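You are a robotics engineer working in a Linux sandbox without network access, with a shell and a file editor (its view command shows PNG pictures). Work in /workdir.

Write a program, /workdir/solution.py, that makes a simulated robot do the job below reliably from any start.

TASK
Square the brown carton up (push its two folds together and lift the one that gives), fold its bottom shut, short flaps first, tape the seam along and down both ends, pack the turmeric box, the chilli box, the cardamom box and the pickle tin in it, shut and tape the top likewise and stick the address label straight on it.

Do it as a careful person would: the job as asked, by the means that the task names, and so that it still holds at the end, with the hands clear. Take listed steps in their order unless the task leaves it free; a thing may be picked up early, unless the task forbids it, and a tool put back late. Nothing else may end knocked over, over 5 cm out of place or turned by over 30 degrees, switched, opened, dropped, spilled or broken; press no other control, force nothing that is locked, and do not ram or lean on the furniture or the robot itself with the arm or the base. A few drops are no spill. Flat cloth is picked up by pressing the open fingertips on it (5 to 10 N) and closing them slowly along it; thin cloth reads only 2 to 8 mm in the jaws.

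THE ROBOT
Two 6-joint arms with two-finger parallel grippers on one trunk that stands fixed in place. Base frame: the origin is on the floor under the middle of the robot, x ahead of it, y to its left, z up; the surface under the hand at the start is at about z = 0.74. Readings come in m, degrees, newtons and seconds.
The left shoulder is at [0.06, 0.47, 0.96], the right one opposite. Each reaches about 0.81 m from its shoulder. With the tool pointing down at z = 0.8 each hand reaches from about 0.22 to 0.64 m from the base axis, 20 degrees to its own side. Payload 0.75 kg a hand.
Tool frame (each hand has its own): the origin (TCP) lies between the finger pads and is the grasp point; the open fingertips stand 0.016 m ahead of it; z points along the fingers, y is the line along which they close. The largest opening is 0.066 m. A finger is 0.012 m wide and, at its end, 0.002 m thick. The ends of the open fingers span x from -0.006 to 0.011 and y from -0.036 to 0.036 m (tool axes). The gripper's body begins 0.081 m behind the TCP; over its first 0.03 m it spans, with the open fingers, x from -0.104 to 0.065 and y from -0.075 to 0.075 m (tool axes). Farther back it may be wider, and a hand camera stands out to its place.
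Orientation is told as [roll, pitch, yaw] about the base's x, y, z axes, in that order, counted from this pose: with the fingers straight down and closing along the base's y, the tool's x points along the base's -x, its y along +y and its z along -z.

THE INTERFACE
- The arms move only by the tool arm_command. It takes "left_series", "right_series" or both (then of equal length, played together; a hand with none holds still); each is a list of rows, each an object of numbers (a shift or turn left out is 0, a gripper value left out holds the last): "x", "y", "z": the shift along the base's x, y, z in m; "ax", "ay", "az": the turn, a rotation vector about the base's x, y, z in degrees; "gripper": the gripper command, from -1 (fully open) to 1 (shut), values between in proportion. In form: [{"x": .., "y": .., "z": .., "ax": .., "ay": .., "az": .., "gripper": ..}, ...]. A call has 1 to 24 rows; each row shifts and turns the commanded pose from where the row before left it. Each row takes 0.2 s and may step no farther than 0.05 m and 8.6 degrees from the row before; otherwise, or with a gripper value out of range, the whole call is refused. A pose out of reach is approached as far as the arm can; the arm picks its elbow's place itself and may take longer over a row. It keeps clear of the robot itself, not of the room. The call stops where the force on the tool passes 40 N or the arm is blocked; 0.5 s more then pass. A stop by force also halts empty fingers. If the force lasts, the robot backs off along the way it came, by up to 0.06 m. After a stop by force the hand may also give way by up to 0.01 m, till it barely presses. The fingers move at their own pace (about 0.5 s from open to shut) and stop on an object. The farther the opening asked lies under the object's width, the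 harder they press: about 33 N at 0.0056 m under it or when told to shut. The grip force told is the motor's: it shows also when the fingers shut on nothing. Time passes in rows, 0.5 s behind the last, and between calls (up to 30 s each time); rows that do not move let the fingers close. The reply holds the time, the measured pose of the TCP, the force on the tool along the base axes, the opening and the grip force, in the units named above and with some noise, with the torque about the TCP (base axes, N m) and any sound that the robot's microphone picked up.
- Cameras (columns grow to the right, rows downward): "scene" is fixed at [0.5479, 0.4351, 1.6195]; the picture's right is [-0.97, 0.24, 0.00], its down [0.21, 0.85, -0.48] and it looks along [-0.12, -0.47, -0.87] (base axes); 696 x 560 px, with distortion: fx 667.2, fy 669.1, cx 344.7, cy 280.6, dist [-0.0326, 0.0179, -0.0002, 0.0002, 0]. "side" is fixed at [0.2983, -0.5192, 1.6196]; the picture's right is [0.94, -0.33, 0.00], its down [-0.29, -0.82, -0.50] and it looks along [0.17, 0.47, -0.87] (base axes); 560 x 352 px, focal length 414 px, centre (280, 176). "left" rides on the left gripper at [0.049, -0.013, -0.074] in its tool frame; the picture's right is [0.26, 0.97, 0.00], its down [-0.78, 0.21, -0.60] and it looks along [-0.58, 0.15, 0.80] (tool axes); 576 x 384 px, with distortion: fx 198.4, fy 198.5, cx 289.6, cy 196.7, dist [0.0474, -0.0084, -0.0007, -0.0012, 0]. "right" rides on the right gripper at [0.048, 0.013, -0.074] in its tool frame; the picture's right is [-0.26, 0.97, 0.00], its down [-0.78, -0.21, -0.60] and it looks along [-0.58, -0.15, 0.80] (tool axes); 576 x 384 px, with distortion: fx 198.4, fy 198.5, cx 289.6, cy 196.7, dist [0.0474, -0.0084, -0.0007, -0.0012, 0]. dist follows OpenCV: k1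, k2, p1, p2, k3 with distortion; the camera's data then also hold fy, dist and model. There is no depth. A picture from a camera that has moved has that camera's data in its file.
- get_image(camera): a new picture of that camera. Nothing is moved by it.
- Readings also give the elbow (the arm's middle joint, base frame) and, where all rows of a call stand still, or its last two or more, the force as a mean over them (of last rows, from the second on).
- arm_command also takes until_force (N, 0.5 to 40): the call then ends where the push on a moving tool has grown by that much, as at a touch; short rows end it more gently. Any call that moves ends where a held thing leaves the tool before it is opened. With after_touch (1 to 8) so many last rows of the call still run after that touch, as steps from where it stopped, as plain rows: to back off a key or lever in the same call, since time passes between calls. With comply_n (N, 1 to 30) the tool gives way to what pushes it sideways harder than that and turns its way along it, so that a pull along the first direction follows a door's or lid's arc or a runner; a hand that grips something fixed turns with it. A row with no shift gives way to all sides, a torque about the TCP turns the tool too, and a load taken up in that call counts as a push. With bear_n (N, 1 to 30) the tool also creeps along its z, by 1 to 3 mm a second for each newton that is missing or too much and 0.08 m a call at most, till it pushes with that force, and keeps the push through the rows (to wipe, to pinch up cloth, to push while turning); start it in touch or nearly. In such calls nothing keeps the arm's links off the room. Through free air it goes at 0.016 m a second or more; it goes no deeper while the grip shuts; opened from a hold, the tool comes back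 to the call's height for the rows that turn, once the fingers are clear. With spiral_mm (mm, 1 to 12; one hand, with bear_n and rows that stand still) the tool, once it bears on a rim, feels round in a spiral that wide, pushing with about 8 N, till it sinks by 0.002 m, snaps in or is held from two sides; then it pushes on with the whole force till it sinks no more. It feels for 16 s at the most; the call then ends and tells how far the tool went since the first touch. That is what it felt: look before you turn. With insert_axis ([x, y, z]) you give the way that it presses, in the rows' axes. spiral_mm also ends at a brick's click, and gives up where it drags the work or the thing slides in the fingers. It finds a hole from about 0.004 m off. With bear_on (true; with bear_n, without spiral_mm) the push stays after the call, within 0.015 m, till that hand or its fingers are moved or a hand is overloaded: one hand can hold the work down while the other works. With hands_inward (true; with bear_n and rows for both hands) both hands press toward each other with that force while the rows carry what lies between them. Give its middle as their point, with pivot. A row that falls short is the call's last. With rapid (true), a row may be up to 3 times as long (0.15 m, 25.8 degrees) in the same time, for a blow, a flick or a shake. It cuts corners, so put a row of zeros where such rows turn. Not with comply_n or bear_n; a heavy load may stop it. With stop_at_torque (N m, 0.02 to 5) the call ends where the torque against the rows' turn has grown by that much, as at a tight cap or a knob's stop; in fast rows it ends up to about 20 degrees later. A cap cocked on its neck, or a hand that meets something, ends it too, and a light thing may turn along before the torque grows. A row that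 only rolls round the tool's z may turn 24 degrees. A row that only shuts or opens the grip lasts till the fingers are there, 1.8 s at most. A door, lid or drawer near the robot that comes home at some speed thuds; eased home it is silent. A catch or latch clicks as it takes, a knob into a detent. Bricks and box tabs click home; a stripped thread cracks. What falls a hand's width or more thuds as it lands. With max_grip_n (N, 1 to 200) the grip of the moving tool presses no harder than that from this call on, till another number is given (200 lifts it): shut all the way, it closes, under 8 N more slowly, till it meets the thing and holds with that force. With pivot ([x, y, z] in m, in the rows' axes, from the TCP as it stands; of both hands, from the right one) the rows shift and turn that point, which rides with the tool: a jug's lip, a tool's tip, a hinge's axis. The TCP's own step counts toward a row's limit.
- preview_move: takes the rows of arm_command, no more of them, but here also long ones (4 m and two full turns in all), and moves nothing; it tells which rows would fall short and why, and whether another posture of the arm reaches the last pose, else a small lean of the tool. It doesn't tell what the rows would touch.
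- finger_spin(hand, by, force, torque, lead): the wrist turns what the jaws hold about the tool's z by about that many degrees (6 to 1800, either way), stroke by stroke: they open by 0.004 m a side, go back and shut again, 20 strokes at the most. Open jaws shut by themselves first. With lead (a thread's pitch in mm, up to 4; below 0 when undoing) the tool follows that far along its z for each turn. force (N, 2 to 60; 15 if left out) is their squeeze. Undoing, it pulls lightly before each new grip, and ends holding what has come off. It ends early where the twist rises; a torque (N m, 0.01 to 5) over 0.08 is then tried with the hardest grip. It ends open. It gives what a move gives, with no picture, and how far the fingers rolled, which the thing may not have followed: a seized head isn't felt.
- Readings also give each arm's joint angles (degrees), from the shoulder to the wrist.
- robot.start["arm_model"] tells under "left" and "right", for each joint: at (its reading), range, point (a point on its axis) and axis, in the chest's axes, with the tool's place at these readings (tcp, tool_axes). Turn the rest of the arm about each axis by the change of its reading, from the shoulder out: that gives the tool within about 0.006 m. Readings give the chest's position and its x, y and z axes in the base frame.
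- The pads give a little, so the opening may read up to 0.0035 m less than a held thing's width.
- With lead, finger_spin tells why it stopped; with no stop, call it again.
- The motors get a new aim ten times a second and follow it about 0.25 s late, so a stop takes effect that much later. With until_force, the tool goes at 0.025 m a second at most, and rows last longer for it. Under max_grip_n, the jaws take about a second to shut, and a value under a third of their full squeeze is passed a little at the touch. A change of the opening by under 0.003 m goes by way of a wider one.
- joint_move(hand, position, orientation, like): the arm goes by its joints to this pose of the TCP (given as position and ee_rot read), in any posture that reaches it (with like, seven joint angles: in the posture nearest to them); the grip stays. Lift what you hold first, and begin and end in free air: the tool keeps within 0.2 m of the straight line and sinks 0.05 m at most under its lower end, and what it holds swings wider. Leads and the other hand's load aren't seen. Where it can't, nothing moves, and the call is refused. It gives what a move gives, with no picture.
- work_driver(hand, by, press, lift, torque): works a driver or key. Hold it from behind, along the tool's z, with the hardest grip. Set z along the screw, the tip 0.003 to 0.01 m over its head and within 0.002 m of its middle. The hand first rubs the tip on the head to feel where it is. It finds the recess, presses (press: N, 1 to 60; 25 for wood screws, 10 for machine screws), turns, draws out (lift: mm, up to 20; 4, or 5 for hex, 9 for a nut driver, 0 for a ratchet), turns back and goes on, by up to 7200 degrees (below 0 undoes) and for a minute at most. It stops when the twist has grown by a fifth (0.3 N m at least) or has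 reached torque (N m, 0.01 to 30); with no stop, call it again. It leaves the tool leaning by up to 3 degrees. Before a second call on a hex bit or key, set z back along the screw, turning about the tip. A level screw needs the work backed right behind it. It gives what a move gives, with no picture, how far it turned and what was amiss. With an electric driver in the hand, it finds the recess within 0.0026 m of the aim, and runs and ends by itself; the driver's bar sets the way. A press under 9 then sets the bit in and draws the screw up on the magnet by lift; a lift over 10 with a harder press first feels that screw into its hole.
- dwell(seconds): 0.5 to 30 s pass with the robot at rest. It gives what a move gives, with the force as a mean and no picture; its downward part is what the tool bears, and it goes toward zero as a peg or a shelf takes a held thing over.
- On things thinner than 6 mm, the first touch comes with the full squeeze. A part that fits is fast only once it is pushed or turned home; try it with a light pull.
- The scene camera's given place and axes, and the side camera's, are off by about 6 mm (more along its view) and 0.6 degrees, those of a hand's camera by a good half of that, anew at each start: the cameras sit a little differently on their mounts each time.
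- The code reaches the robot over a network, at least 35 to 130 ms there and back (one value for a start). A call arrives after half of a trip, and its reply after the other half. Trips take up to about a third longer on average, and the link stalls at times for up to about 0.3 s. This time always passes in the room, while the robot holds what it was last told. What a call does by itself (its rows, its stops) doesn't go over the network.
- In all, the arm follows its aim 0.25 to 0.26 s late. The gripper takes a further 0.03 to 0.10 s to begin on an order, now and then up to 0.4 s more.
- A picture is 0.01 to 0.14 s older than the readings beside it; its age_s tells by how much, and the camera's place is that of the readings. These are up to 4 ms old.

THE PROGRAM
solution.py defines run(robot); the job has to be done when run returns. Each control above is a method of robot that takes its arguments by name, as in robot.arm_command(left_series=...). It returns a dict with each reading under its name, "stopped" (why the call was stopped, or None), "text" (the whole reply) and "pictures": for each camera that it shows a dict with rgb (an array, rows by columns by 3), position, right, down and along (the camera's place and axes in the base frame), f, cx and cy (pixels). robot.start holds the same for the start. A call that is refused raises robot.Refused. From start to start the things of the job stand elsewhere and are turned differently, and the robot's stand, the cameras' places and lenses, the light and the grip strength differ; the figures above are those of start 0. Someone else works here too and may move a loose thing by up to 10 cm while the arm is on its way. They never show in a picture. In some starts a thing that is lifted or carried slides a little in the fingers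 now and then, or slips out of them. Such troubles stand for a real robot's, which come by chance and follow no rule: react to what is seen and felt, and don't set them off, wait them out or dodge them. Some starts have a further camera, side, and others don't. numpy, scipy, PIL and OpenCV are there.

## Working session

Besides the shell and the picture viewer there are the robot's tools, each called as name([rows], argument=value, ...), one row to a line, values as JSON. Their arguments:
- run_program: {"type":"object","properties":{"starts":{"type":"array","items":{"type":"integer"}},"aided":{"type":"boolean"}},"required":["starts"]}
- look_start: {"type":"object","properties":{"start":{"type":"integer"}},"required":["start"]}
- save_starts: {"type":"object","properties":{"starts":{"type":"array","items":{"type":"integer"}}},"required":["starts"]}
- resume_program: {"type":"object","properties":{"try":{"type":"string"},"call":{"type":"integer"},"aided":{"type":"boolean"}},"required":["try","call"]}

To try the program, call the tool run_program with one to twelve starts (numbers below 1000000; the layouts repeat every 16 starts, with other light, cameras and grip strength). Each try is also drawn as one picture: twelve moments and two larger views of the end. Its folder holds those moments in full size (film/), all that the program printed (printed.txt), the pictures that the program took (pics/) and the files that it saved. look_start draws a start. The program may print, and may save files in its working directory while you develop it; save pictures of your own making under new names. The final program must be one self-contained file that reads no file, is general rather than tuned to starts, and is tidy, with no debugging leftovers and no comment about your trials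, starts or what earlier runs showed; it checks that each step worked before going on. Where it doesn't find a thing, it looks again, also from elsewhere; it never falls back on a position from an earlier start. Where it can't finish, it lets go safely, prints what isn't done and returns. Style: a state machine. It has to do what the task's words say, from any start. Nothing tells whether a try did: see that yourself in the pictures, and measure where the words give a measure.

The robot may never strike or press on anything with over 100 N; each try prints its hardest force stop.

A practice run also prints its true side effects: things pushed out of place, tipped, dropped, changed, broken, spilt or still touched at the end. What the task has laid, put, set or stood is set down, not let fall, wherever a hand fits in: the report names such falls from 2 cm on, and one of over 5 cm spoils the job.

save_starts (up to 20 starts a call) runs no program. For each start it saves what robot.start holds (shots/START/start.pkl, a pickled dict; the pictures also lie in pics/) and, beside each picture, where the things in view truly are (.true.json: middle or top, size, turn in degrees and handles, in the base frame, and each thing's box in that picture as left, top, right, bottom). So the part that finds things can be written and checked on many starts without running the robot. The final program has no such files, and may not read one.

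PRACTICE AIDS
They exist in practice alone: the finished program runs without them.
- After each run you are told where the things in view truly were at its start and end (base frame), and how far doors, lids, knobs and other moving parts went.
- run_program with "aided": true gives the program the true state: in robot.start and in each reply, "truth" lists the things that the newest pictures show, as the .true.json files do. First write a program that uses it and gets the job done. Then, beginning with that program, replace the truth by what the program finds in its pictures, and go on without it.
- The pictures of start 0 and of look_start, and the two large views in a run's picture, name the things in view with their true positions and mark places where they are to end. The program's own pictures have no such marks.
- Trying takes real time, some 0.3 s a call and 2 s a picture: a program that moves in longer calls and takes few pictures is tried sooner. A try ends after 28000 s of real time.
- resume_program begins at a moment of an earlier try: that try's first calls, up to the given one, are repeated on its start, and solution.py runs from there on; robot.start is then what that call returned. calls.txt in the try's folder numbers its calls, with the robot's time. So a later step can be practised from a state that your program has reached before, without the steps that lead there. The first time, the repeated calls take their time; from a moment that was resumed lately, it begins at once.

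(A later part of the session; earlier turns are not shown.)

```bash
cd /workdir && cat src/70_states.py src/20_arms.py
```

```text
# ---------------------------------------------------------------- the states

class Job(GoodsWork, CartonWork, TapeWork, LabelWork):
    """The state machine: each state does one step, checks it and gives the next state."""
    STEPS = ("square the carton", "shut and tape the bottom", "pack the goods", "shut and tape the top",
             "stick the label on straight")

    def __init__(self, robot):
        super().__init__(robot)
        self.done = 0  # of the steps
        self.grip = self.gun_home = None
        self.tape_push, self.snapped = 6.5, False
        self.stuck = set()  # goods for which no other place was found

    def find_things(self):
        self.survey()
        return self.make_room

    def make_room(self):
        site, in_the_way = self.squaring_site()
        movable = [good for good in in_the_way if good.name not in self.stuck]
        if movable:
            if not self.park(movable, self.goods_keep_out(site)):
                self.stuck.update(good.name for good in movable)
        elif site is not self.carton:
            self.body.rest(self.left)
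            self.drag_flat(site)
        else:
            return self.square_up
        return self.make_room

    def square_up(self):
        corner = self.carton.corner
        if corner < 9:
            self.open_flat()
        else:
            self.reach_both(lambda arm: [[self.at_folds(self.carton.corner, 0.018, gap)[arm is self.right]
                                          for gap in (0.03, 0)]])
        self.bend_square(40 if corner < 9 else corner)
        return self.judge_opening

    def judge_opening(self):
        c = self.carton
        if c.corner < 9:
            self.things["carton"] = Flat(c.x, c.y, c.yaw, c.table)
            return self.make_room
        return self.stand if c.corner > 54 else self.square_up

    def stand(self):
        self.stand_up()
        return self.place_carton

    def place_carton(self):
        c, place = self.carton, self.work_place
        self.done = max(self.done, 1)
        square = c.upright or c.flaps[1] > 80 or abs(c.corner - 90.5) < 3
        if square and norm(c.foot - place.foot) < 0.016 and abs(c.yaw - place.yaw) < 5:
            return self.shut
        self.shift_carton(place)
        return self.place_carton

    def shut(self):
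        long_flaps = self.carton.flaps[2:]
        if long_flaps.max() < 20:
            self.fold_short_flaps()
        if long_flaps.min() < 45:
            self.fold_long_flaps()
        else:
            self.press_long_flaps()
        self.hold_long_flaps()
        return self.tape

    def tape(self):
        self.take_gun()
        jaws = self.see_gun_in_hand()
        droop = np.degrees(np.arcsin(jaws.axes[2, 0]))
        if abs(droop) > 16:
            print("The tape gun has turned in the jaws.")
            self.put_gun_back(droop)
            return self.tape
        self.snapped = self.draw_tape(jaws, self.tape_push)
        self.put_gun_back()
        return self.check_tape

    def fetch_gun(self):
        if self.things["gun"].roll % 180:
            self.tip_fallen_gun()
        else:
            self.pick_up_fallen_gun()
        return self.recover

    def check_tape(self):
        self.bring_back(self.work_place)
        gaps = self.tape_gaps()
        if gaps or self.snapped:
            print("No tape on %s." % " and ".join(gaps) if gaps else "The tape is not in one piece.")
            self.tape_push = 8.5
            return self.place_carton
        self.done += 1
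        return self.label if self.carton.upright else self.turn

    def turn(self):
        self.bring_back(self.work_place)
        self.turn_over()
        self.body.rest(self.left)
        return self.pack

    def pack(self):
        """The two large boxes go to the left end, the other two goods to the middle."""
        for good in self.goods:
            if good.fallen and self.carton.patch()[1].distance(good.foot + UP * 0.02) < 0:
                del self.things[good.name]
        goods, count = sorted(self.goods, key=lambda good: good.y), len(GOODS) - len(self.goods)
        if not goods:
            self.done = 3
            return self.place_carton
        if self.bring_back(self.packing_place):
            return self.pack
        due = [good for good in goods if good.size.max() > 0.08 and count < 2] or goods
        hold, along = (Hold(28, behind=0.015), 0.057) if count < 2 else (Hold(10), -0.012)
        turned = next(filter(None, (self.packing_grip(good, hold) for good in due)), None)
        if turned:
            self.body.rest(self.left)
            if self.lift_good(self.right, turned, hold):
                self.put_inside(along, (-1) ** count)
        elif not self.hand_over(due, hold):
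            keep_out = np.array([(self.carton.x - 0.03, 0.03, self.table.height, 0.05)]), due[0].boxes()
            if not self.park([good for good in goods if good is not due[0] and self.in_the_way(good, keep_out, 0.028)],
                             keep_out):
                raise Trouble("the %s cannot be taken" % due[0].name)
        return self.pack

    def label(self):
        if not self.left.held:
            self.bring_back(self.work_place)
            self.take_label()
        askew = self.stick_label(self.grip)
        if askew is not None and askew < 8:
            self.done = 5
        self.body.rest(self.right)
        return None

    def let_go(self, keep=()):
        """Put down what the hands hold, and take them clear."""
        body = self.body
        body.take(body.robot.dwell(seconds=0.5))
        for arm in self.arms if self.right.held else self.arms[::-1]:
            held = arm.held
            x, y, _ = arm.hand.place
            if isinstance(held, Good) and arm.width < 0.012:
                self.things[held.name] = replace(held, x=x, y=y, fallen=True)
            elif isinstance(held, FallenGun) or isinstance(held, Gun) and arm.width < 0.012:
                self.things["gun"] = FallenGun(x, y, 0, held.table)
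            elif isinstance(held, Gun):
                away = unit((arm.now.place - self.carton.foot) * vec(1, 1, 0)) * 0.03
                body.rest(self.left)
                body.retreat(arm, [arm.by(away), arm.by(away + UP * 0.1)], [arm.by(UP * 0.1)])
                self.put_gun_back()
            elif isinstance(held, Good):
                body.retreat(arm, [arm.by(UP * 0.2)], [arm.by(UP * 0.1)])
                self.put_down(arm, held)
            if held not in keep:
                arm.hold(None)
                arm.point = FINGERTIP
                body.move_one(arm, Goal(arm.goal.place, None, min(arm.width + 0.02, WIDE)), may_stop=True)
            if np.abs(arm.aim - body.REST).max() > 10:
                body.retreat(arm, [arm.back(0.07)], [arm.back(0.03)])
        body.rest(*self.arms)

    def recover(self):
        """Come clear, see how things stand, and go on from there."""
        self.let_go(keep=("label",))
        if not self.things:
            return self.find_things
        lost, c = self.look_round(), self.carton
        if "carton" in lost:
            raise Trouble("the carton was not found")
        gun, home = self.things["gun"], self.gun_home
        if isinstance(gun, FallenGun) and "gun" not in lost:
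            if gun.roll or norm(gun.foot - home.foot) > 0.03 or abs(wrap(gun.yaw - home.yaw)) > 12:
                return self.fetch_gun
            self.things["gun"] = Gun(gun.x, gun.y, wrap(gun.yaw), gun.table)
        if isinstance(c, Flat):
            return self.judge_opening
        if self.done == 2:
            return self.pack if c.upright else self.turn
        if self.done == 4:
            return self.label
        return self.check_tape if c.taped else self.place_carton


def run(robot):
    job, visits = Job(robot), Counter()
    state = job.find_things
    while state:
        visits[state, job.done] += 1
        if visits[state, job.done] > (20 if state in (job.make_room, job.pack) else 10):
            break
        try:
            state = state()
        except (Trouble, robot.Refused) as trouble:
            print("Trouble in %s: %s." % (state.__name__, trouble))
            state = job.recover
    if state:
        try:
            job.let_go()
        except (Trouble, robot.Refused) as trouble:
            print("The hands are not clear: %s." % trouble)
    print("Not done: %s." % "; ".join(job.STEPS[job.done:]) if job.done < len(job.STEPS) else "The job is done.")
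# ---------------------------------------------------------------- arms

WIDE = 0.066
FINGERTIP = vec(0.002, 0, 0.016)
PLATFORM = Box(vec(0, 0, 0.6), np.eye(3), vec(0.17, 0.7, 0.23))


class Goal(namedtuple("Goal", "place axes opening push", defaults=(None, None, None, NONE))):
    """Where an arm's working point is to go and the force it is to exert there; what is left out stays as it is."""

    def shifted(self, shift):
        return self._replace(place=self.place + shift)

    def pushing(self, force):
        return self._replace(push=force)


class Arm:
    """Kinematics of one arm, and what it was last told.

    True joint angles are the readings plus `offset`. Moves are planned in true
    angles and sent as the poses that the robot would read there.
    """
    ELBOW, FOREARM, HAND = vec(0.05955, 0, 0.3), 0.3, 0.1997
    LOW = vec(-170, -99, 33, -169, -100, -169)
    HIGH = vec(170, 65, 165, 169, 121, 169)
    OFFSET_SPREAD = vec(1.3, 0.6, 0.6, 2.7, 2.7, 2.7)
    FRICTION = vec(0.15, 0.85, 0.45, 0.05, 0.15, 0.15)  # how far each joint trails its aim
    STIFFNESS = np.radians(vec(50, 250, 227, 78, 60, 12))  # N m per degree

    def __init__(self, name):
        self.name = name
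        self.sign = 1 if name == "right" else -1
        self.shoulder = vec(0.06, -0.47 * self.sign, 0.96)
        self.offset = np.zeros(6)
        self.trailing = np.zeros(6)
        self.point, self.push = FINGERTIP, NONE
        self.reading = self.width = self.aim = self.told = None
        self.hold(None)

    def hold(self, thing, weight=0.0, balls=()):
        """Note what the hand holds, with balls round it in tool axes."""
        self.held, self.weight, self.load = thing, weight, np.reshape(balls, (-1, 4))

    def chain(self, q):
        """Elbow, wrist, TCP and tool axes."""
        upper = about_z(self.sign * q[0]) @ about_y(q[1])
        fore = upper @ about_y(q[2])
        axes = fore @ about_z(self.sign * q[3]) @ about_y(q[4]) @ about_z(self.sign * q[5])
        elbow = self.shoulder + upper @ self.ELBOW
        wrist = elbow + fore[:, 2] * self.FOREARM
        return elbow, wrist, wrist + axes[:, 2] * self.HAND, axes

    def pose(self, q):
        _, _, tcp, axes = self.chain(q)
        return Goal(tcp + axes @ self.point, axes)

    def postures(self, goal):
        """The joint angles, within their limits, that reach the goal."""
        wrist = goal.place - goal.axes @ (self.point + UP * self.HAND) - self.shoulder
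        upper = norm(self.ELBOW)
        crook = np.degrees(np.arctan2(self.ELBOW[0], self.ELBOW[2]))
        c = (wrist @ wrist - upper ** 2 - self.FOREARM ** 2) / (2 * upper * self.FOREARM)
        if abs(c) > 1:
            return []
        bend = np.degrees(np.arccos(c))
        lift = np.degrees(np.arctan2(norm(wrist[:2]), wrist[2])
                          - np.arctan2(self.FOREARM * sin(bend), upper + self.FOREARM * c))
        m = (about_z(bearing(wrist)) @ about_y(lift + bend)).T @ goal.axes
        pitch = np.degrees(np.arccos(np.clip(m[2, 2], -1, 1)))
        found = [vec(self.sign * bearing(wrist), lift - crook, bend + crook, self.sign * bearing(s * m[:, 2]),
                     s * pitch, self.sign * bearing(s * vec(-m[2, 0], m[2, 1]))) for s in (1, -1)]
        return [q for q in found if np.all((q - self.offset > self.LOW) & (q - self.offset < self.HIGH))]

    def follow(self, q, goal):
        """The posture for a goal near the pose at q, or None."""
        found = [p for p in self.postures(goal) if np.abs(p - q).max() < 60]
        return found[0] if found else None

    def balls(self, q, opening):
        """Balls round the fingers, hand, load and forearm."""
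        elbow, wrist, tcp, axes = self.chain(q)
        hand = np.vstack([hand_balls(opening), self.load])
        hand[:, :3] = tcp + hand[:, :3] @ axes.T
        return np.vstack([hand, np.c_[np.linspace(wrist, elbow, 7), np.full(7, 0.035)]])

    def room_along(self, path, boxes, bend=18, fitting=np.any):
        """The least gap to the boxes at the path's goals, in the best posture; -1 where it is out of reach."""
        def room(q):
            gaps = []
            for goal in path:
                q = self.follow(q, goal)
                if q is None or abs(q[4]) < bend:
                    return -1
                gaps.append(clearance(self.balls(q, path[0].opening or WIDE), boxes))
            return min(gaps)
        return max(map(room, filter(fitting, self.postures(path[0]))), default=-1)

    def first_possible(self, paths, boxes=()):
        """The first of the paths that the arm can follow from where it is, clear of any boxes.

        The robot keeps off its platform by the angles that it reads, so there those count too.
        """
        def clear(q):
            return (clearance(self.balls(q, self.width), boxes) > 0.004
                    and clearance(self.balls(q - self.offset, self.width), [PLATFORM]) > 0.011)
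        for path in paths:
            rows = plan_lines({self: path}, {self: self.aim})
            if rows and (not boxes or all(clear(row[self][0]) for row in rows)):
                return path
        raise Trouble("the %s arm does not reach" % self.name)

    def strain(self, q):
        """How far the joints yield to the push and to the load's weight."""
        def work(angles):
            _, _, tcp, axes = self.chain(angles)
            return (tcp + axes @ self.point) @ self.push + (tcp + axes @ self.point * 0.4)[2] * self.weight
        return np.degrees([work(q + d) - work(q - d) for d in np.eye(6) / 2]) / self.STIFFNESS

    @property
    def goal(self):
        return self.pose(self.aim)._replace(push=self.push)

    @property
    def hand(self):
        return Frame(*self.chain(self.reading + self.offset)[2:])

    @property
    def now(self):
        return self.pose(self.reading + self.offset)

    def by(self, shift, opening=None):
        return Goal(self.goal.place + shift, None, opening)

    def back(self, distance, opening=None):
        return self.by(-self.goal.axes[:, 2] * distance, opening)

    def settle(self):
        """Take the readings as what the arm is being told; right only where it presses on nothing."""
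        self.push = NONE
        self.told = self.chain(self.reading + self.FRICTION * self.trailing + self.strain(self.reading))[2:]

    def row(self, q, opening, push=NONE):
        """The row of arm_command that takes the arm on to the true angles q."""
        before = self.aim + self.strain(self.aim)
        self.aim, self.push = q, push
        q = q + self.strain(q)
        self.trailing = np.clip(self.trailing + (q - before) / 0.15, -1, 1)
        tcp, axes = self.chain(q - self.offset + self.FRICTION * self.trailing)[2:]
        shift, twist = tcp - self.told[0], rotvec(axes @ self.told[1].T)
        shift *= 0.0499 / max(0.0499, norm(shift))
        twist *= 8.55 / max(8.55, norm(twist))
        self.told = self.told[0] + shift, turn(twist) @ self.told[1]
        row = dict(zip(("x", "y", "z", "ax", "ay", "az"), map(float, np.r_[shift, twist])))
        if opening is not None:
            row["gripper"] = float(np.clip(1 - 2 * opening / WIDE, -1, 1))
        return row


def hand_balls(opening):
    half = opening / 2
    side = [(x, half + r, z, r) for z, r, xs in ((0.012, 0.003, (-0.003, 0.008)), (-0.005, 0.004, (-0.008, 0.01)),
                                                 (-0.025, 0.007, (-0.011, 0.012)), (-0.05, 0.011, (-0.017, 0.017)))
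            for x in xs] + [(0, 0.058, -0.095, 0.017), (0, 0.03, -0.095, 0.022)]
    middle = [(0.054, 0.013, -0.087, 0.012), (0.054, -0.013, -0.087, 0.012), (-0.081, 0, -0.105, 0.027),
              (-0.045, 0, -0.12, 0.02), (0, 0, -0.115, 0.033), (0, 0, -0.155, 0.033)]
    return np.array(side + [(x, -y, z, r) for x, y, z, r in side] + middle)


def between(start, end, part):
    return Goal(start.place + (end.place - start.place) * part,
                turn(rotvec(end.axes @ start.axes.T) * part) @ start.axes, end.opening,
                start.push + (end.push - start.push) * part)


def completed(goal, before):
    if goal.place is None:
        goal = goal._replace(place=before.place, push=before.push)
    return goal._replace(axes=before.axes) if goal.axes is None else goal


def carried(goal, middle, *stages):
    """The goals of a hand on a thing that makes each (shift, turn about its middle) in turn."""
    path = [goal]
    for shift, twist in stages:
        count = int(norm(twist) / 6) + 1
        part = turn(twist / count)
        for _ in range(count):
            place, axes, _, push = path[-1]
            path.append(Goal(middle + part @ (place - middle) + shift / count, part @ axes, None, part @ push))
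            middle = middle + shift / count
    return path[1:]


def plan_lines(paths, starts, step=0.035):
    """Rows of {arm: (angles, opening)} along straight lines through the goals, the arms in step.

    Gives None where a line leaves the arm's reach.
    """
    rows, q, pushes = [], dict(starts), {arm: arm.push for arm in paths}
    for k in range(max(map(len, paths.values()))):
        legs = {}
        for arm, path in paths.items():
            start = arm.pose(q[arm])._replace(push=pushes[arm])
            legs[arm] = start, completed(path[k] if k < len(path) else Goal(), start)
            pushes[arm] = legs[arm][1].push
        count = 1.0
        for arm, (start, end) in legs.items():
            length, angle = norm(end.place - start.place), norm(rotvec(end.axes @ start.axes.T))
            count = max(count, length / step, angle / 7, (length + np.radians(angle) * norm(arm.point)) / 0.04,
                        norm(end.push - start.push) / 3)
        done, stride = 0.0, 1 / np.ceil(count)
        while done < 1 - 1e-6:
            for share in (1, 1 / 2, 1 / 4, 1 / 8, 1 / 16):
                part = min(1.0, done + stride * share)
                new = {arm: arm.follow(q[arm], between(*legs[arm], part)) for arm in paths}
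                if all(p is not None and np.abs(p - q[arm]).max() < 12 for arm, p in new.items()):
                    break
            else:
                return None
            done, q = part, new
            rows.append({arm: (q[arm], *between(*legs[arm], part)[2:]) for arm in paths})
    return rows


def plan_swing(arm, postures):
    """Joint angles, row by row, straight from each posture to the next."""
    rows = []
    for start, end in zip(postures, postures[1:]):
        poses = [arm.chain(q)[2:] for q in np.linspace(start, end, 9)]
        pace = max(max(norm(b[0] - a[0]) / 0.042, norm(rotvec(b[1] @ a[1].T)) / 7.5) for a, b in zip(poses, poses[1:]))
        rows += list(np.linspace(start, end, int(max(8 * pace, np.abs(end - start).max() / 11)) + 2)[1:])
    return rows


class Body:
    """Both arms, moved through the robot's controls."""
    REST = vec(5, -35, 105, 0, 80, 0)

    def __init__(self, robot, obstacles):
        self.robot = robot
        self.obstacles = obstacles
        self.left, self.right = self.arms = Arm("left"), Arm("right")
        self.heard = ""
        self.take(robot.start)
        for arm in self.arms:
            self.start_afresh(arm)

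    def take(self, reply):
        for arm in self.arms:
            arm.reading = np.delete(np.asarray(reply[arm.name + "_joint angles"], float), 2)
            arm.width = reply[arm.name + "_gripper_width"]
        self.time = reply["t"]
        self.heard += str(reply.get("heard") or "")

    @staticmethod
    def start_afresh(arm):
        arm.settle()
        arm.aim = arm.reading + arm.offset

    def play(self, rows, **options):
        """Send planned rows; tells whether they ran to their end."""
        for first in range(0, len(rows), 24):
            part, began = rows[first:first + 24], self.time
            series = {arm.name + "_series": [arm.row(*row[arm]) for row in part] for arm in part[0]}
            reply = self.robot.arm_command(**series, **options)
            self.take(reply)
            if reply["stopped"] or self.time - began < 0.2 * len(part):
                for arm in part[0]:
                    self.start_afresh(arm)
                return False
        return True

    def move(self, left=None, right=None, step=0.035, may_stop=False, **options):
        """Go along straight lines through a goal, or a list of goals, for either hand."""
        paths = {arm: [path] if isinstance(path, Goal) else path
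                 for arm, path in zip(self.arms, (left, right)) if path is not None}
        rows = plan_lines(paths, {arm: arm.aim for arm in paths}, step)
        if rows is None:
            raise Trouble("a move leads out of reach")
        ended = self.play(rows, **options)
        if not ended and not may_stop:
            raise Trouble("a move was stopped")
        return ended

    def move_one(self, arm, path, **options):
        return self.move(**{arm.name: path}, **options)

    def retreat(self, arm, *paths):
        """Follow the first of these paths that is in reach, as far as it goes."""
        self.move_one(arm, arm.first_possible([*paths, [arm.by(NONE)]]), step=0.015, may_stop=True)

    def correct(self, *arms):
        """In free air, take out what the hands have come to rest beside their goals."""
        for _ in range(2):
            off = [arm for arm in arms if norm(arm.now.place - arm.goal.place) > 0.0025]
            for arm in arms:
                arm.settle()
            if not off:
                return
            goals = {arm.name: arm.goal for arm in off}
            for arm in off:
                self.start_afresh(arm)
            self.move(**goals)

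    def room(self, arm, q, opening):
        """How near the arm in this posture comes to things or to the other arm."""
        other = self.right if arm is self.left else self.left
        mine, theirs = arm.balls(q, opening), other.balls(other.aim, other.width)
        gaps = np.linalg.norm(mine[:, None, :3] - theirs[:, :3], axis=2) - mine[:, 3:] - theirs[:, 3]
        return min(clearance(mine, self.obstacles()), float(gaps.min()) - 0.015)

    def free_way(self, arm, end, opening):
        """Joint angles, row by row, of the shortest way to a posture that keeps clear, if need be back and up first."""
        def ways_out(q):
            place, axes = arm.pose(q)[:2]
            inwards, back = unit((arm.shoulder - place) * vec(1, 1, 0)), -axes[:, 2] * 0.06

            def moved(shift):
                near = (arm.follow(q, Goal(place + shift + inwards * nearer, axes)) for nearer in (0, 0.05, 0.1))
                return next((p for p in near if p is not None), q + vec(0, -110 * shift[2], 0, 0, 0, 0))
            return [[q], [q, moved(back)]] + [way for up in (0.06, 0.13, 0.22) for way in
                                              ([q, moved(UP * up)], [q, moved(back), moved(back + UP * up)])]

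        @lru_cache(maxsize=None)
        def spare_between(*postures):
            """The room beyond what is wanted, which is the more the farther the hand is from both ends."""
            spare = 1.0
            for q in plan_swing(arm, np.array(postures)):
                room = self.room(arm, q, opening) / (2 if abs(q[4]) < 14 else 1)
                wanted = min(0.04, *(there + norm(arm.pose(q).place - place) / 6 for place, there in ends))
                spare = min(spare, room - wanted if room > least else -1)
            return spare
        ends = [(arm.pose(q).place, self.room(arm, q, opening)) for q in (arm.aim, end)]
        least, best = min(0.01, *(there for _, there in ends)) - 0.005, (-1, None)
        ways = [out + middle + home[::-1] for out, middle, home in product(ways_out(arm.aim), ([], [self.REST]), ways_out(end))]
        for way in sorted(ways, key=lambda postures: np.linalg.norm(np.diff(postures, axis=0), axis=1).sum()):
            spare = min(spare_between(tuple(a), tuple(b)) for a, b in zip(way, way[1:]))
            if spare > best[0] + 0.002:
                best = spare, way
            if spare > -0.005:
                break
        if best[1] is None:
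            raise Trouble("no free way for the %s arm" % arm.name)
        return plan_swing(arm, best[1])

    def swing(self, arm, end, opening=None):
        """Go through free air to a posture."""
        way = self.free_way(arm, end, max(arm.width, opening or 0))
        bent = np.array([abs(q[4] - arm.offset[4]) > 14 for q in way])
        for rows in np.split(way, np.flatnonzero(np.diff(bent)) + 1):
            if abs(rows[0][4] - arm.offset[4]) <= 14:
                self.by_joints(arm, rows[-1])
            elif not self.play([{arm: (q, opening)} for q in rows]):
                raise Trouble("the %s arm was stopped on its way" % arm.name)
        arm.settle()

    def swing_both(self, *ends):
        """Take both arms at once, in an upward bow, to postures high over the table and each on its own side."""
        count = max(len(plan_swing(arm, [arm.aim, end])) for arm, end in zip(self.arms, ends))
        bow = vec(0, -min(count * 0.6, 12), 0, 0, 0, 0)
        rows = [{arm: (arm.aim + (end - arm.aim) * part + bow * sin(180 * part), None if arm.held else WIDE)
                 for arm, end in zip(self.arms, ends)} for part in np.linspace(0, 1, int(count * 1.2) + 2)[1:]]
        if not self.play(rows + rows[-1:]):
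            raise Trouble("an arm was stopped on its way")

    def by_joints(self, arm, q):
        """Go straight to a posture by the joints, as the wrist must where it is nearly stretched."""
        tcp, axes = arm.chain(q - arm.offset)[2:]
        told = Rotation.from_matrix(axes @ np.diag([-1.0, 1, -1])).as_euler("xyz", degrees=True)
        self.take(self.robot.joint_move(hand=arm.name, position=tcp.tolist(), orientation=told.tolist(),
                                        like=np.insert(q - arm.offset, 2, 0).tolist()))
        arm.aim, arm.told = q, (tcp, axes)

    def choose(self, arm, paths, touching, fitting=np.any):
        """The first path, with its starting posture, that keeps the wrist bent and meets nothing but `touching`.

        Failing that, the one that comes nearest to it; None if none can be followed.
        """
        best, boxes = None, self.obstacles(touching, "table")
        for path in paths:
            for q in sorted(filter(fitting, arm.postures(path[0])), key=lambda p: np.abs(p - arm.aim).sum()):
                postures = [row[arm][0] for row in plan_lines({arm: path}, {arm: q}) or ()]
                room = min((clearance(arm.balls(p, path[0].opening or arm.width), boxes) for p in postures), default=-1)
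                if room > -0.016:
                    lack = max(18 - min(abs(p[4]) for p in postures), 0) + max(0.004 - room, 0) * 3000
                    if not lack:
                        return path, q
                    if best is None or lack < best[0] - 1:
                        best = lack, path, q
        return best and best[1:]

    def approach(self, arm, paths, touching="carton", fitting=np.any):
        """Go through free air to the start of the best of these paths, and give that path."""
        chosen = self.choose(arm, paths, touching, fitting)
        if not chosen:
            raise Trouble("the %s arm has no way to the %s" % (arm.name, touching))
        path, q = chosen
        self.swing(arm, q, path[0].opening)
        self.correct(arm)
        return path

    def rest(self, *arms):
        for arm in arms:
            if np.abs(arm.aim - self.REST).max() > 10:
                self.swing(arm, self.REST)
```

```bash
cd /workdir && sed -n 270,458p src/60_job.py
```

```text
        self.things["carton"] = new
        self.move_both(pairs[-2:], step=0.006)
        self.body.move(*(arm.first_possible([[arm.back(0.03)], [arm.goal]]) for arm in self.arms))
        self.see("carton")

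    def tube_grips(self, tube, arm):
        """Ways to press the opened carton square between level hands, one finger over the other, and to lift it."""
        middle = tube.at(tube.LONG / 2, 0, 0.123 + arm.sign * 0.005)
        overhang = max(arm.sign * tube.SHORT * cos(tube.corner), 0)
        for slant, roll in product((0, 18, 32), (-90, 90)):
            yield [self.at_end(arm, middle + UP * up, tube.along, 90, roll, gap, slant)
                   for up, gap in ((0, 0.025 + overhang), (0, 1e-4), (0, 0), (0.04, 0))], roll

    def stand_up(self):
        """Stand the opened carton on its top flaps."""
        tube, new = self.carton, self.work_place

        def plan(arm):
            goal = partial(self.at_end, arm)
            last = new.foot + new.across * (0.034 + arm.sign * 0.005) + UP * tube.HALF_HEIGHT
            high = new.foot + vec(0.01, 0, 0.21)
            for gripping, roll in self.tube_grips(tube, arm):
                rolling = carried(goal(high + UP * arm.sign * 0.005, LEFT, 90, roll), high, (NONE, LEFT * 90))
                yield gripping + rolling + [goal(last + UP * up, new.along, 75, roll + 90, gap)
                                            for up, gap in ((0.03, 0), (0, 0), (0, 0.02))]
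        self.carry_carton(plan, new)

    def shift_carton(self, place):
        """Take the carton by its ends, square it, and put it at a place. A hand that cannot face its end slants, shut."""
        c = self.carton
        place = replace(place, yaw=np.clip(place.yaw, c.yaw - 35, c.yaw + 35))

        def plan(arm):
            first = c.at(0, 0, -0.03)
            last, facing = first + place.foot - c.foot, heading(c.yaw + c.corner)
            first = first + (facing - c.along) * arm.sign * c.LENGTH / 2
            for slant, tilt in product((0, 25, 50), (65, 50, 80, 40)):
                goal = partial(self.at_end, arm, slant=slant, opening=0.002 if slant else 0.06)
                yield [step.pushing(step.push * (1.4 if c.upright else 0.6)) for step in
                       [goal(first + UP * up, facing, tilt, 0, gap) for up, gap in ((0, 0.03), (0, 1e-4), (0, 0), (0.01, 0))]
                       + [goal(last + UP * up, place.along, tilt, 0, gap) for up, gap in ((0.01, 0), (0, 0), (0, 0.025))]]
        if self.body.choose(self.left, plan(self.left), "carton"):
            self.carry_carton(plan, replace(c, x=place.x, y=place.y, yaw=place.yaw, corner=90))
        else:
            self.push_to_the_left()

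    def push_to_the_left(self):
        c = self.carton
        way = self.reach_one("carton", self.right, lambda: [
            [self.at_end(self.right, c.at(0, 0, -0.04), c.along, tilt, 0, gap) for gap in (0.03, -0.06, -0.03)]
            for tilt in (50, 40, 65)])
        self.body.move(right=way[1:], step=0.008)
        c.x, c.y, _ = c.at(0.06, 0, 0)
        self.see("carton")

    def bring_back(self, place):
        """Bring the carton back to a place if it has strayed from it; tells whether it had."""
        strayed = norm(self.carton.foot - place.foot) > 0.04 or abs(self.carton.yaw - place.yaw) > 12
        if strayed:
            self.shift_carton(place)
        return strayed

    def fold_short_flaps(self):
        """Fold both in; the left hand stays on its flap, and the right one creases its own so that it stays down."""
        body, c = self.body, self.carton

        def arc(arm, angle):
            return Goal(c.at(-arm.sign * (0.123 - 0.06 * sin(angle)), 0, 0.006 * sin(angle) + 0.06 * cos(angle)),
                        leaning(arm.sign * c.along, 63 - 13 * arm.sign), 0.06)
        self.move_both(self.reach_both(lambda arm: [[arc(arm, a) for a in (-20, 0, 20, 45, 65, 82)]])[1:], step=0.01)
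        c.flaps[:2] = 94, max(c.flaps[1], 52)
        on = Goal(c.at(0.08, 0.04, 0.01))
        body.move(left=[Goal(c.at(0.1, 0, 0.05)), Goal(c.at(0.1, 0.04, 0.05), None, 0.035), Goal(c.at(0.082, 0.04, 0.025)),
                        on, on.pushing(-UP * 7)], step=0.012)
        body.move(right=[arc(self.right, 112), Goal(c.at(-0.07, 0, 0.04)), Goal(c.at(-0.11, 0, 0.09))], step=0.015)
        creasing = self.reach_one("carton", self.right, lambda: [[
            Goal(c.at(-0.12, 0.015, 0.06), leaning(c.across, 15), WIDE),
            Goal(c.at(-0.118, 0.015, 0)), Goal(c.at(-0.12, 0.015, -0.03))]])
        body.move(right=creasing[1:], step=0.01)
        body.move(right=Goal(opening=0))
        creased = self.right.width < 0.012
        c.flaps[1] = 91
        body.move(right=Goal(opening=WIDE))
        body.move(right=[Goal(c.at(-0.118, 0.015, 0.03)), Goal(c.at(-0.15, 0, 0.09))])
        if not creased:
            raise Trouble("the right short flap is not creased")

    def crease_long_flap(self, arm):
        """The right hand takes the near flap by its right end, the left the far flap by its left end, and folds it."""
        body, c, flap = self.body, self.carton, 2 if arm is self.right else 3

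        def grip(side, angle, out=0.06, opening=None):
            spoke = UP * cos(angle) + arm.sign * c.across * sin(angle)
            return Goal(c.at(-arm.sign * 0.088, -arm.sign * c.WIDTH / 2, c.STEP) + spoke * out,
                        tool_axes(arm.sign * c.along, side * spoke), opening)
        folding = self.reach_one("carton", arm, lambda: [
            [grip(side, c.flaps[flap], 0.12, 0.04)] + [grip(side, a) for a in np.linspace(c.flaps[flap], 72, 13)]
            for side in (-1, 1)])[1:]
        body.move_one(arm, folding[0], step=0.015)
        body.move_one(arm, Goal(opening=0))
        if not 0.001 < arm.width < 0.006:
            raise Trouble("the long flap is not in the jaws")
        body.move_one(arm, folding[1:])
        c.flaps[flap] = 70
        return [goal for goal in folding[::-1] if abs(goal.axes[2, 0]) < cos(35)]

    def fold_long_flaps(self):
        """Fold both in, till they lie under the left hand's fingers."""
        body, c = self.body, self.carton
        self.crease_long_flap(self.right)
        if self.left.push.any():
            body.move(left=[self.left.by(UP * 0.025), Goal(c.at(0.16, 0.04, 0.06))], step=0.02)
        body.move(left=self.crease_long_flap(self.left))
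        body.move(left=Goal(opening=0.025))
        body.move(left=self.left.back(0.06))
        c.flaps[[0, 3]] = 88, 36
        arcs = [[Goal(c.at(along, 0.055 - 0.056 * sin(a), 0.006 + 0.056 * cos(a)), self.holding.axes, WIDE,
                      -(c.across * cos(a) + UP * sin(a)) * push) for a, push in ((25, 0), (40, 2), (55, 4), (72, 5))]
                for along in (0.074, 0.082, 0.09)]
        body.move(left=body.approach(self.left, [[arc[0].shifted(UP * 0.05)] + arc for arc in arcs])[1:], step=0.008)
        body.move(right=Goal(opening=0.012))
        body.move(right=self.right.by(-c.along * 0.045), step=0.012)

    def press_long_flaps(self):
        """Come down with the left hand on long flaps that have been folded before."""
        self.body.rest(self.right)
        above = 0.05 + Carton.FLAP * cos(self.carton.flaps[2:].min()) / 2
        way = self.reach_one("carton", self.left,
                             lambda: [[self.holding.shifted(UP * up).pushing(NONE) for up in (above, 0)]])
        self.body.move(left=way[1], step=0.008)

    def hold_long_flaps(self):
        self.body.move(left=self.holding, step=0.008)
        self.carton.flaps[:] = 89, 91, 85, 85
        self.see("carton")
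        if self.carton.flaps[2:].min() < 70:
            raise Trouble("the long flaps are not down")

    def turn_over(self):
        """Take the carton by its ends, roll it over in the air and stand it on its bottom for packing."""
        c, new = self.carton, self.packing_place

        def plan(arm):
            goal, roll = partial(self.at_end, arm), 90 + arm.sign * 90
            first, last = c.at(0, 0, -0.068), new.at(0, 0, 0.068 - c.DEPTH)
            high, tilt = (c.foot + new.foot) / 2 + UP * 0.21, 66 - arm.sign * 11
            yield ([goal(first, c.along, tilt, roll, gap) for gap in (0.03, 1e-4, 0)]
                   + [goal(first + UP * 0.03, c.along, tilt + 5, roll)]
                   + [goal(high, new.along, 90, roll - rolled) for rolled in (0, 90, 180)]
                   + [goal(last + UP * up, new.along, 45 + up * 100, roll - 180, gap)
                      for up, gap in ((0.05, 0), (0, 0), (0, 0.02))])
        self.carry_carton(plan, new)


# ---------------------------------------------------------------- the tape

class TapeWork(Bench):
    """Taking the tape gun, drawing it along the seam and putting it back."""
    # Postures with its nose down; held any flatter, its weight turns it in the jaws.
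    HANGING = vec(10, 6, 91, -88, 105, 97), vec(0, -15, 112, -78, -30, 78)
    # Its lean and skew on the left end, where the hand comes near the robot's platform; the flattest first.
    SLANTS = (92, 0), (86, 0), (86, 8), (80, 0), (80, 8), (76, 8), (72, 8), (66, 8), (54, 8)

    @staticmethod
    def wrist_for_gun(q):
        return q[4] > 0 and q[5] > 0

    def gun_grips(self, gun, droop=0.0):
        """Ways down to the gun's handle, and up again with its nose trailing on the table till it hangs."""
        first = gun.frame.at(gun.GRIP)
        last = vec(0.39, min(first[1], -0.55), first[2])
        for aside in range(0, 25, 4):
            yaw, path = gun.yaw + aside, []
            for a in range(0, 73, 12):
                nose = heading(yaw + (bearing(last - self.right.shoulder) + 73 - yaw) * (a / 72) ** 1.5)
                tilt = a + 4 - droop * a / 72
                path.append(Goal(first + (last - first) * min(a / 48, 1) + UP * (0.197 * sin(a) - 0.02 * (1 - cos(a))),
                                 tool_axes(-nose * sin(tilt) - UP * cos(tilt), nose)))
            yield [Goal(first + UP * 0.07, path[0].axes, 0.05)] + path + [Goal(path[-1].place + UP * 0.06)]

    def take_gun(self):
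        body, arm, gun = self.body, self.right, self.things["gun"]
        if isinstance(gun, FallenGun):
            raise Trouble("the tape gun was not found")
        arm.point = NONE
        path = self.reach_one("gun", arm, partial(self.gun_grips, gun), fitting=self.wrist_for_gun)
        body.move(right=path[1], step=0.012)
        body.move(right=Goal(opening=0))
        if not 0.015 < arm.width < 0.03:
```

```bash
cd /workdir && cat src/50_bench.py && sed -n 1,215p src/30_things.py
```

```text
# ---------------------------------------------------------------- the bench

class Bench:
    """The robot, what it knows of the things before it, and how it keeps that up to date."""
    # Pairs of postures, left and right, that look at the table with the joints turned far apart.
    TOUR = np.array([((70, -13, 142, -86, 29, -69), (34, -1, 122, 37, 33, 46)),
                     ((75, 13, 116, -65, 50, -76), (-41, -31, 162, 71, 49, 138)),
                     ((76, 22, 102, -65, 45, -83), (-64, 10, 143, 57, 89, 89)),
                     ((7, 19, 106, 63, 62, -137), (-49, 17, 126, 60, 91, 84)),
                     ((39, 47, 46, 2, 91, -32), (66, -1, 126, -51, 56, -7)),
                     ((61, 11, 99, -2, 32, 13), (65, -4, 123, -48, 44, -105)),
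                     ((-4, 21, 115, 77, 71, 100), (30, 31, 65, -8, 91, -79)),
                     ((-6, 22, 96, 66, 86, 80), (-20, 24, 93, 45, 92, -85))], float)
    # Such pairs that pass over the standing carton.
    HIGH_TOUR = np.array([((40, 0, 80, 0, 112, 0), (-10, 0, 78, 0, 112, 0)),
                          ((20, 22, 55, 0, 108, -70), (32, 0, 78, 0, 114, 0)),
                          ((62, 24, 50, 0, 112, 60), (12, 22, 52, 0, 110, -75))], float)

    def __init__(self, robot):
        self.body = Body(robot, self.obstacles)
        self.left, self.right = self.arms = self.body.arms
        self.eyes = Eyes(self.body)
        self.table = Table(TABLE, 0.2, 0.6)
        self.things = {}
        self.missed = None  # the thing that a close look did not show

    @property
    def carton(self):
        return self.things["carton"]

    @property
    def goods(self):
        """Those that lie on the table."""
        return [thing for name, thing in self.things.items() if name in GOODS]

    def obstacles(self, *but):
        """Boxes round the robot's platform, the table and the things on it."""
        boxes = [PLATFORM]
        if "table" not in but:
            boxes.append(Box(vec(0.8, 0, self.table.height - 0.1), np.eye(3), vec(0.6, 1.2, 0.1)))
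        return boxes + [box for name, thing in self.things.items() if name not in but for box in thing.boxes()]

    def tour(self, stops):
        """Views from all round; the hands have to be high."""
        rest = Body.REST, Body.REST
        self.body.swing_both(*rest)
        views = self.eyes.look(*self.arms)
        for number, postures in enumerate(stops):
            self.body.swing_both(*postures)
            views += self.eyes.look(*self.arms, fixed=number % 3 == 2)
        self.body.swing_both(*rest)
        return views + self.eyes.look()

    def survey(self):
        """Find all things and, by the flat carton and them, the true places of the hands and cameras."""
        eyes, views = self.eyes, self.tour(self.TOUR)
        eyes.balance(views, eyes.grid(((0.34, 0.6), (-0.7, 0.35)), TABLE))
        flat = eyes.guesses(Flat(0, 0, 0, TABLE), views, Flat.AREA)[0]
        things, _ = eyes.calibrate([flat], views, (0.06, 0.04, 0.02, 0.01, 0.005))
        nowhere = 0, 0, 0, things[0].table
        wanted = {"feeder": Feeder(*nowhere), "gun": Gun(*nowhere), **{name: Good(*nowhere, name) for name in GOODS}}
        missing = []
        for name, thing in wanted.items():
            thing, found = eyes.search(thing, views, thing.AREA, [box for other in things for box in other.boxes()])
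            things.append(thing)
            missing += [] if found.sure else [name]
        things, _ = eyes.calibrate(things, views, (0.006, 0.004, 0.003))
        for arm in self.arms:
            self.body.start_afresh(arm)
        missing += [] if eyes.refine(things[0], views, (0.003,))[1].support > 0.8 else ["carton"]
        if missing:
            raise Trouble("the %s was not found" % missing[-1])
        self.things = dict(zip(["carton", *wanted], things))
        self.table = eyes.find_table(things, views)

    def search(self, thing, views):
        """Search the views for a thing. A good may lie behind the carton, but in it only if it has fallen."""
        screens, others = [], []
        if isinstance(thing, Good):
            screens = self.carton.boxes()
            others = self.obstacles(thing.name, "table", "carton") + ([] if thing.fallen else [self.carton.patch()[1]])
        for view in views:
            view.screens = screens
        return self.eyes.search(thing, views, thing.surroundings(), others)

    def update(self, name, views):
        """Find a thing anew in the views; gives how far it has moved, or None if they do not show it."""
        thing = self.things[name]
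        seen, found = self.search(thing, views)
        return thing.become(seen) if found.sure else None

    def recognise(self, name, views):
        """Find a thing anew in the views, in whatever form it now has; tells whether they show it."""
        seen, found = max((self.search(form, views) for form in self.things[name].forms()),
                          key=lambda pair: pair[1].merit * pair[1].support)
        if found.sure:
            self.things[name] = seen
        return found.sure

    def see(self, name, *arms):
        """Look for a thing from these hands and the fixed cameras; gives how far it has moved.

        One that does not show from here even after a look round has found it is taken to lie as found.
        """
        moved = self.update(name, self.eyes.look(*(arms or self.arms)))
        if name == self.missed:
            self.missed = None
        elif moved is None:
            self.missed = name
            raise Trouble("the %s is not in sight" % name)
        return moved or 0.0

    def look_round(self):
        """Find all things anew; gives the names of those that do not show."""
        views = self.tour(self.HIGH_TOUR)
        lost = [name for name in self.things if not self.recognise(name, views)]
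        if self.missed in lost:
            self.missed = None
        return lost

    def reach(self, name, plans, **options):
        """Take hands to the start of the best path that their plans offer for a thing, following it if it has moved."""
        for _ in range(3):
            paths = {arm: self.body.approach(arm, plan(), name, **options) for arm, plan in plans.items()}
            moved = self.see(name, *(() if name == "carton" else plans))
            if moved < 0.0015:
                return paths
            if moved < 0.015:
                return {arm: self.body.approach(arm, plan(), name, **options) for arm, plan in plans.items()}
        raise Trouble("the %s does not stay in place" % name)

    def reach_one(self, name, arm, plan, **options):
        return self.reach(name, {arm: plan}, **options)[arm]

    def reach_both(self, plan):
        """As `reach`, for both hands at the carton; gives pairs of goals."""
        return list(zip(*self.reach("carton", {arm: partial(plan, arm) for arm in self.arms}).values()))

    def move_both(self, pairs, **options):
        self.body.move(*map(list, zip(*pairs)), **options)


# ---------------------------------------------------------------- things

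TABLE = 0.74
Table = namedtuple("Table", "height near left")  # with the x of its near edge and the y of its left one


@dataclass
class Thing:
    """Something on the table. Its `solids` are coloured shapes to know it by, the most telling one first."""
    x: float
    y: float
    yaw: float
    table: float

    YAWS = range(-48, 49, 12)  # to try in a search
    AREA = (0.24, 0.74), (-0.25, 0.55)  # to search in
    PERIOD = 180  # of its yaw
    spread = (0.02, 0.02, 15)  # of its values, from one look to the next

    @property
    def values(self):
        return vec(self.x, self.y, self.yaw)

    def with_values(self, values):
        return replace(self, x=values[0], y=values[1], yaw=values[2])

    @property
    def foot(self):
        return vec(self.x, self.y, self.table)

    def become(self, other):
        """Take on what was seen; gives how far that moves it."""
        moved = norm(other.foot - self.foot) + abs(np.radians(other.yaw - self.yaw)) * self.patch()[1].half.max()
        vars(self).update(vars(other))
        return moved

    def forms(self):
        """What it may look like after a mishap."""
        return [self]

    def surroundings(self):
        """The area in which it may turn up after it has been seen."""
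        return self.AREA

    def patch(self):
        """The colour and the rough shape to search for."""
        return self.solids()[0]

    def boxes(self):
        """What the arms have to keep clear of."""
        return [box for _, box in self.solids()]


class Flat(Thing):
    """The flat carton, from the middle of the fold that lies on the table; `yaw` points to its top flaps."""
    AREA = (0.24, 0.76), (-0.72, 0.3)
    LONG, SHORT, HALF_HEIGHT = 0.24, 0.17, 0.1365
    corner = 2.0  # how far its outer folds are open

    @property
    def along(self):
        return heading(self.yaw + 90)

    def at(self, along, ahead, up):
        return self.foot + UP * up + self.along * along + heading(self.yaw) * ahead

    def forms(self):
        place = self.x, self.y, wrap(self.yaw, 180), self.table
        return [Flat(*place), Carton(*place)] + [Tube(*place, corner) for corner in (15, 35, 55, 75, 90)]

    def patch(self):
        overhang, half = self.SHORT * cos(self.corner), self.SHORT / 2 * sin(self.corner) + 0.004
        return "card", Box(self.at((self.LONG - overhang) / 2, 0, half), about_z(self.yaw),
                           vec(self.HALF_HEIGHT, (self.LONG + overhang) / 2, half))

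    def solids(self):
        """Each wall, and the strip that its two flaps make."""
        side, ahead = self.SHORT * (UP * sin(self.corner) - self.along * cos(self.corner)), heading(self.yaw)
        folds = [self.at(0, 0, 0.004), self.at(self.LONG, 0, 0.004)]
        folds, found = folds + [fold + side for fold in folds[::-1]], []
        for start, end, half in zip(folds, folds[1:] + folds, (0.0515, 0.0475) * 2):
            axes = np.column_stack([ahead, unit(end - start), np.cross(ahead, unit(end - start))])
            wall = Box((start + end) / 2 - axes[:, 2] * 0.002, axes, vec(half, norm(end - start) / 2, Carton.BOARD / 2))
            found += [("card", wall), ("card", wall._replace(half=wall.half + vec(Carton.FLAP, -Carton.BOARD, 0)))]
        return found


@dataclass
class Tube(Flat):
    """The opened carton, lying on a long wall."""
    corner: float = 90.0

    spread = Thing.spread + (10,)

    @property
    def values(self):
        return vec(self.x, self.y, self.yaw, self.corner)

    def with_values(self, values):
        return replace(super().with_values(values), corner=values[3])


@dataclass
class Carton(Thing):
    """The standing carton.

    `along` runs down the seam to the end on the robot's left, `across` to the
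    far side; `rim` is the height of the upper short flaps' folds.
    """
    upright: bool = False  # on its shut bottom, not on its open top flaps
    corner: float = 90.0  # the angle in the near left corner
    flaps: np.ndarray = field(default_factory=lambda: np.zeros(4))  # how far left, right, near and far are folded in

    LENGTH, WIDTH, DEPTH, FLAP, BOARD = 0.244, 0.174, 0.094, 0.085, 0.0035
    STEP = 0.004  # the long flaps fold this much beyond the short ones
    YAWS, AREA = range(-80, 100, 20), Flat.AREA
    # Where the flaps come to rest if they are let go at each stage of shutting.
    STAGES = (45, 55, 0, 0), (45, 90, 0, 0), (82, 90, 35, 0), (82, 90, 35, 35), (86, 90, 54, 54), (90, 90, 90, 90)

    @property
    def values(self):
        return vec(self.x, self.y, self.yaw, self.corner, *np.where(self.flaps < 10, 0, self.flaps))

    @property
    def spread(self):
        return Thing.spread + (6, *np.where(self.flaps < 10, 1.5, 8))  # uncreased flaps stand straight

    def with_values(self, values):
        return replace(super().with_values(values), corner=values[3], flaps=np.array(values[4:]))

    @property
    def rim(self):
        return self.table + self.DEPTH + self.STEP + (self.BOARD / 2 if self.upright else self.FLAP)

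    @property
    def along(self):
        return heading(self.yaw + 90)

    @property
    def across(self):
        return heading(self.yaw)

    def at(self, along, across, up):
        return vec(self.x, self.y, self.rim + up) + self.along * along + heading(self.yaw + self.corner - 90) * across

    @property
    def taped(self):
        """Whether the long flaps lie flat, as they do by themselves only under tape."""
        return self.flaps[2:].min() > 78

    def forms(self):
        if not self.upright and self.flaps.max() < 20:
            return [self] + Flat(self.x, self.y, 0, self.table).forms()
        turned = [replace(self, upright=True, flaps=np.zeros(4))] if self.taped else []
        return [self] + turned + [replace(self, flaps=vec(*flaps)) for flaps in self.STAGES]

    def patch(self):
        half = (self.rim - self.table) / 2
        return "card", Box(self.foot + UP * half, about_z(self.yaw), vec(self.WIDTH / 2, self.LENGTH / 2, half))

    def solids(self):
        """The floor, the four walls, down to the table, and the four upper flaps."""
        walls, flaps = [Box(self.foot + UP * self.BOARD, about_z(self.yaw), vec(0.085, 0.118, self.BOARD / 2))], []
        ends = heading(self.yaw + self.corner)
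        for middle, outwards, width, angle in zip(
                (self.at(self.LENGTH / 2, 0, 0), self.at(-self.LENGTH / 2, 0, 0),
                 self.at(0, -self.WIDTH / 2, self.STEP), self.at(0, self.WIDTH / 2, self.STEP)),
                (ends, -ends, -self.across, self.across), (self.WIDTH, self.WIDTH, self.LENGTH, self.LENGTH),
                self.flaps):
            axes, height = about_z(bearing(outwards)), middle[2] - self.table
            walls.append(Box(middle - UP * height / 2, axes, vec(self.BOARD, width, height) / 2))
            axes = axes @ about_y(-angle)
            flaps.append(Box(middle + axes[:, 2] * self.FLAP / 2, axes,
                             vec(self.BOARD, width - 3 * self.BOARD, self.FLAP) / 2))
        return [("card", panel) for panel in walls + flaps]


class Gun(Thing):
    """The tape gun, from its handle. Its axes run to the nose, to the roll's side, and along the roller."""
    YAWS, AREA, PERIOD = range(-45, 61, 15), ((0.3, 0.85), (-0.85, -0.25)), 360
    ROLLER, GRIP, WEIGHT = vec(0.2355, -0.0325, 0), vec(0.048, 0, -0.007), 4.0
    PARTS = (("red", (0.132, 0.0263, 0.025), (0.0373, 0.0373, 0.001), 24),
             ("red", (0.0076, 0, 0), (0.0647, 0.0098, 0.0147), 4),
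             ("tape", (0.132, 0.0263, 0), (0.0528, 0.0528, 0.0248), 24),
             ("tape", ROLLER, (0.012, 0.012, 0.0248), 12))
    BALLS = np.array([(-0.05, 0, 0, 0.025), (0, 0, 0, 0.025), (0.132, 0.0275, 0, 0.056), (0.225, -0.025, 0, 0.028)])

    @property
    def frame(self):
        return Frame(self.foot + UP * 0.029, about_z(self.yaw))

    @classmethod
    def in_jaws(cls, values):
        """Its frame in tool axes, where it has slid and turned by these values since it was gripped."""
        axes = turn(values[3:]) @ np.diag([1.0, -1, -1])
        return Frame(values[:3] - axes @ cls.GRIP, axes)

    def solids(self, frame=None):
        frame = frame or self.frame
        return [(kind, Box(frame.at(middle), frame.axes, vec(*half), sides)) for kind, middle, half, sides in self.PARTS]

    def boxes(self):
        nose = Box(self.frame.at((0.17, -0.012, 0)), self.frame.axes, vec(0.08, 0.033, 0.029))
        return [box for _, box in self.solids()[-3:-1]] + [nose]


@dataclass
class FallenGun(Gun):
    """The tape gun after it has slipped from the jaws."""
    roll: int = 0  # about its handle

    YAWS, AREA = range(0, 360, 15), ((0.2, 0.9), (-0.95, -0.2))
    LIES = {0: (0.029, 0), 180: (0.021, 4), -90: (0.032, 21), 90: (0.017, 7)}  # the handle's height and slope at each roll

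    @property
```

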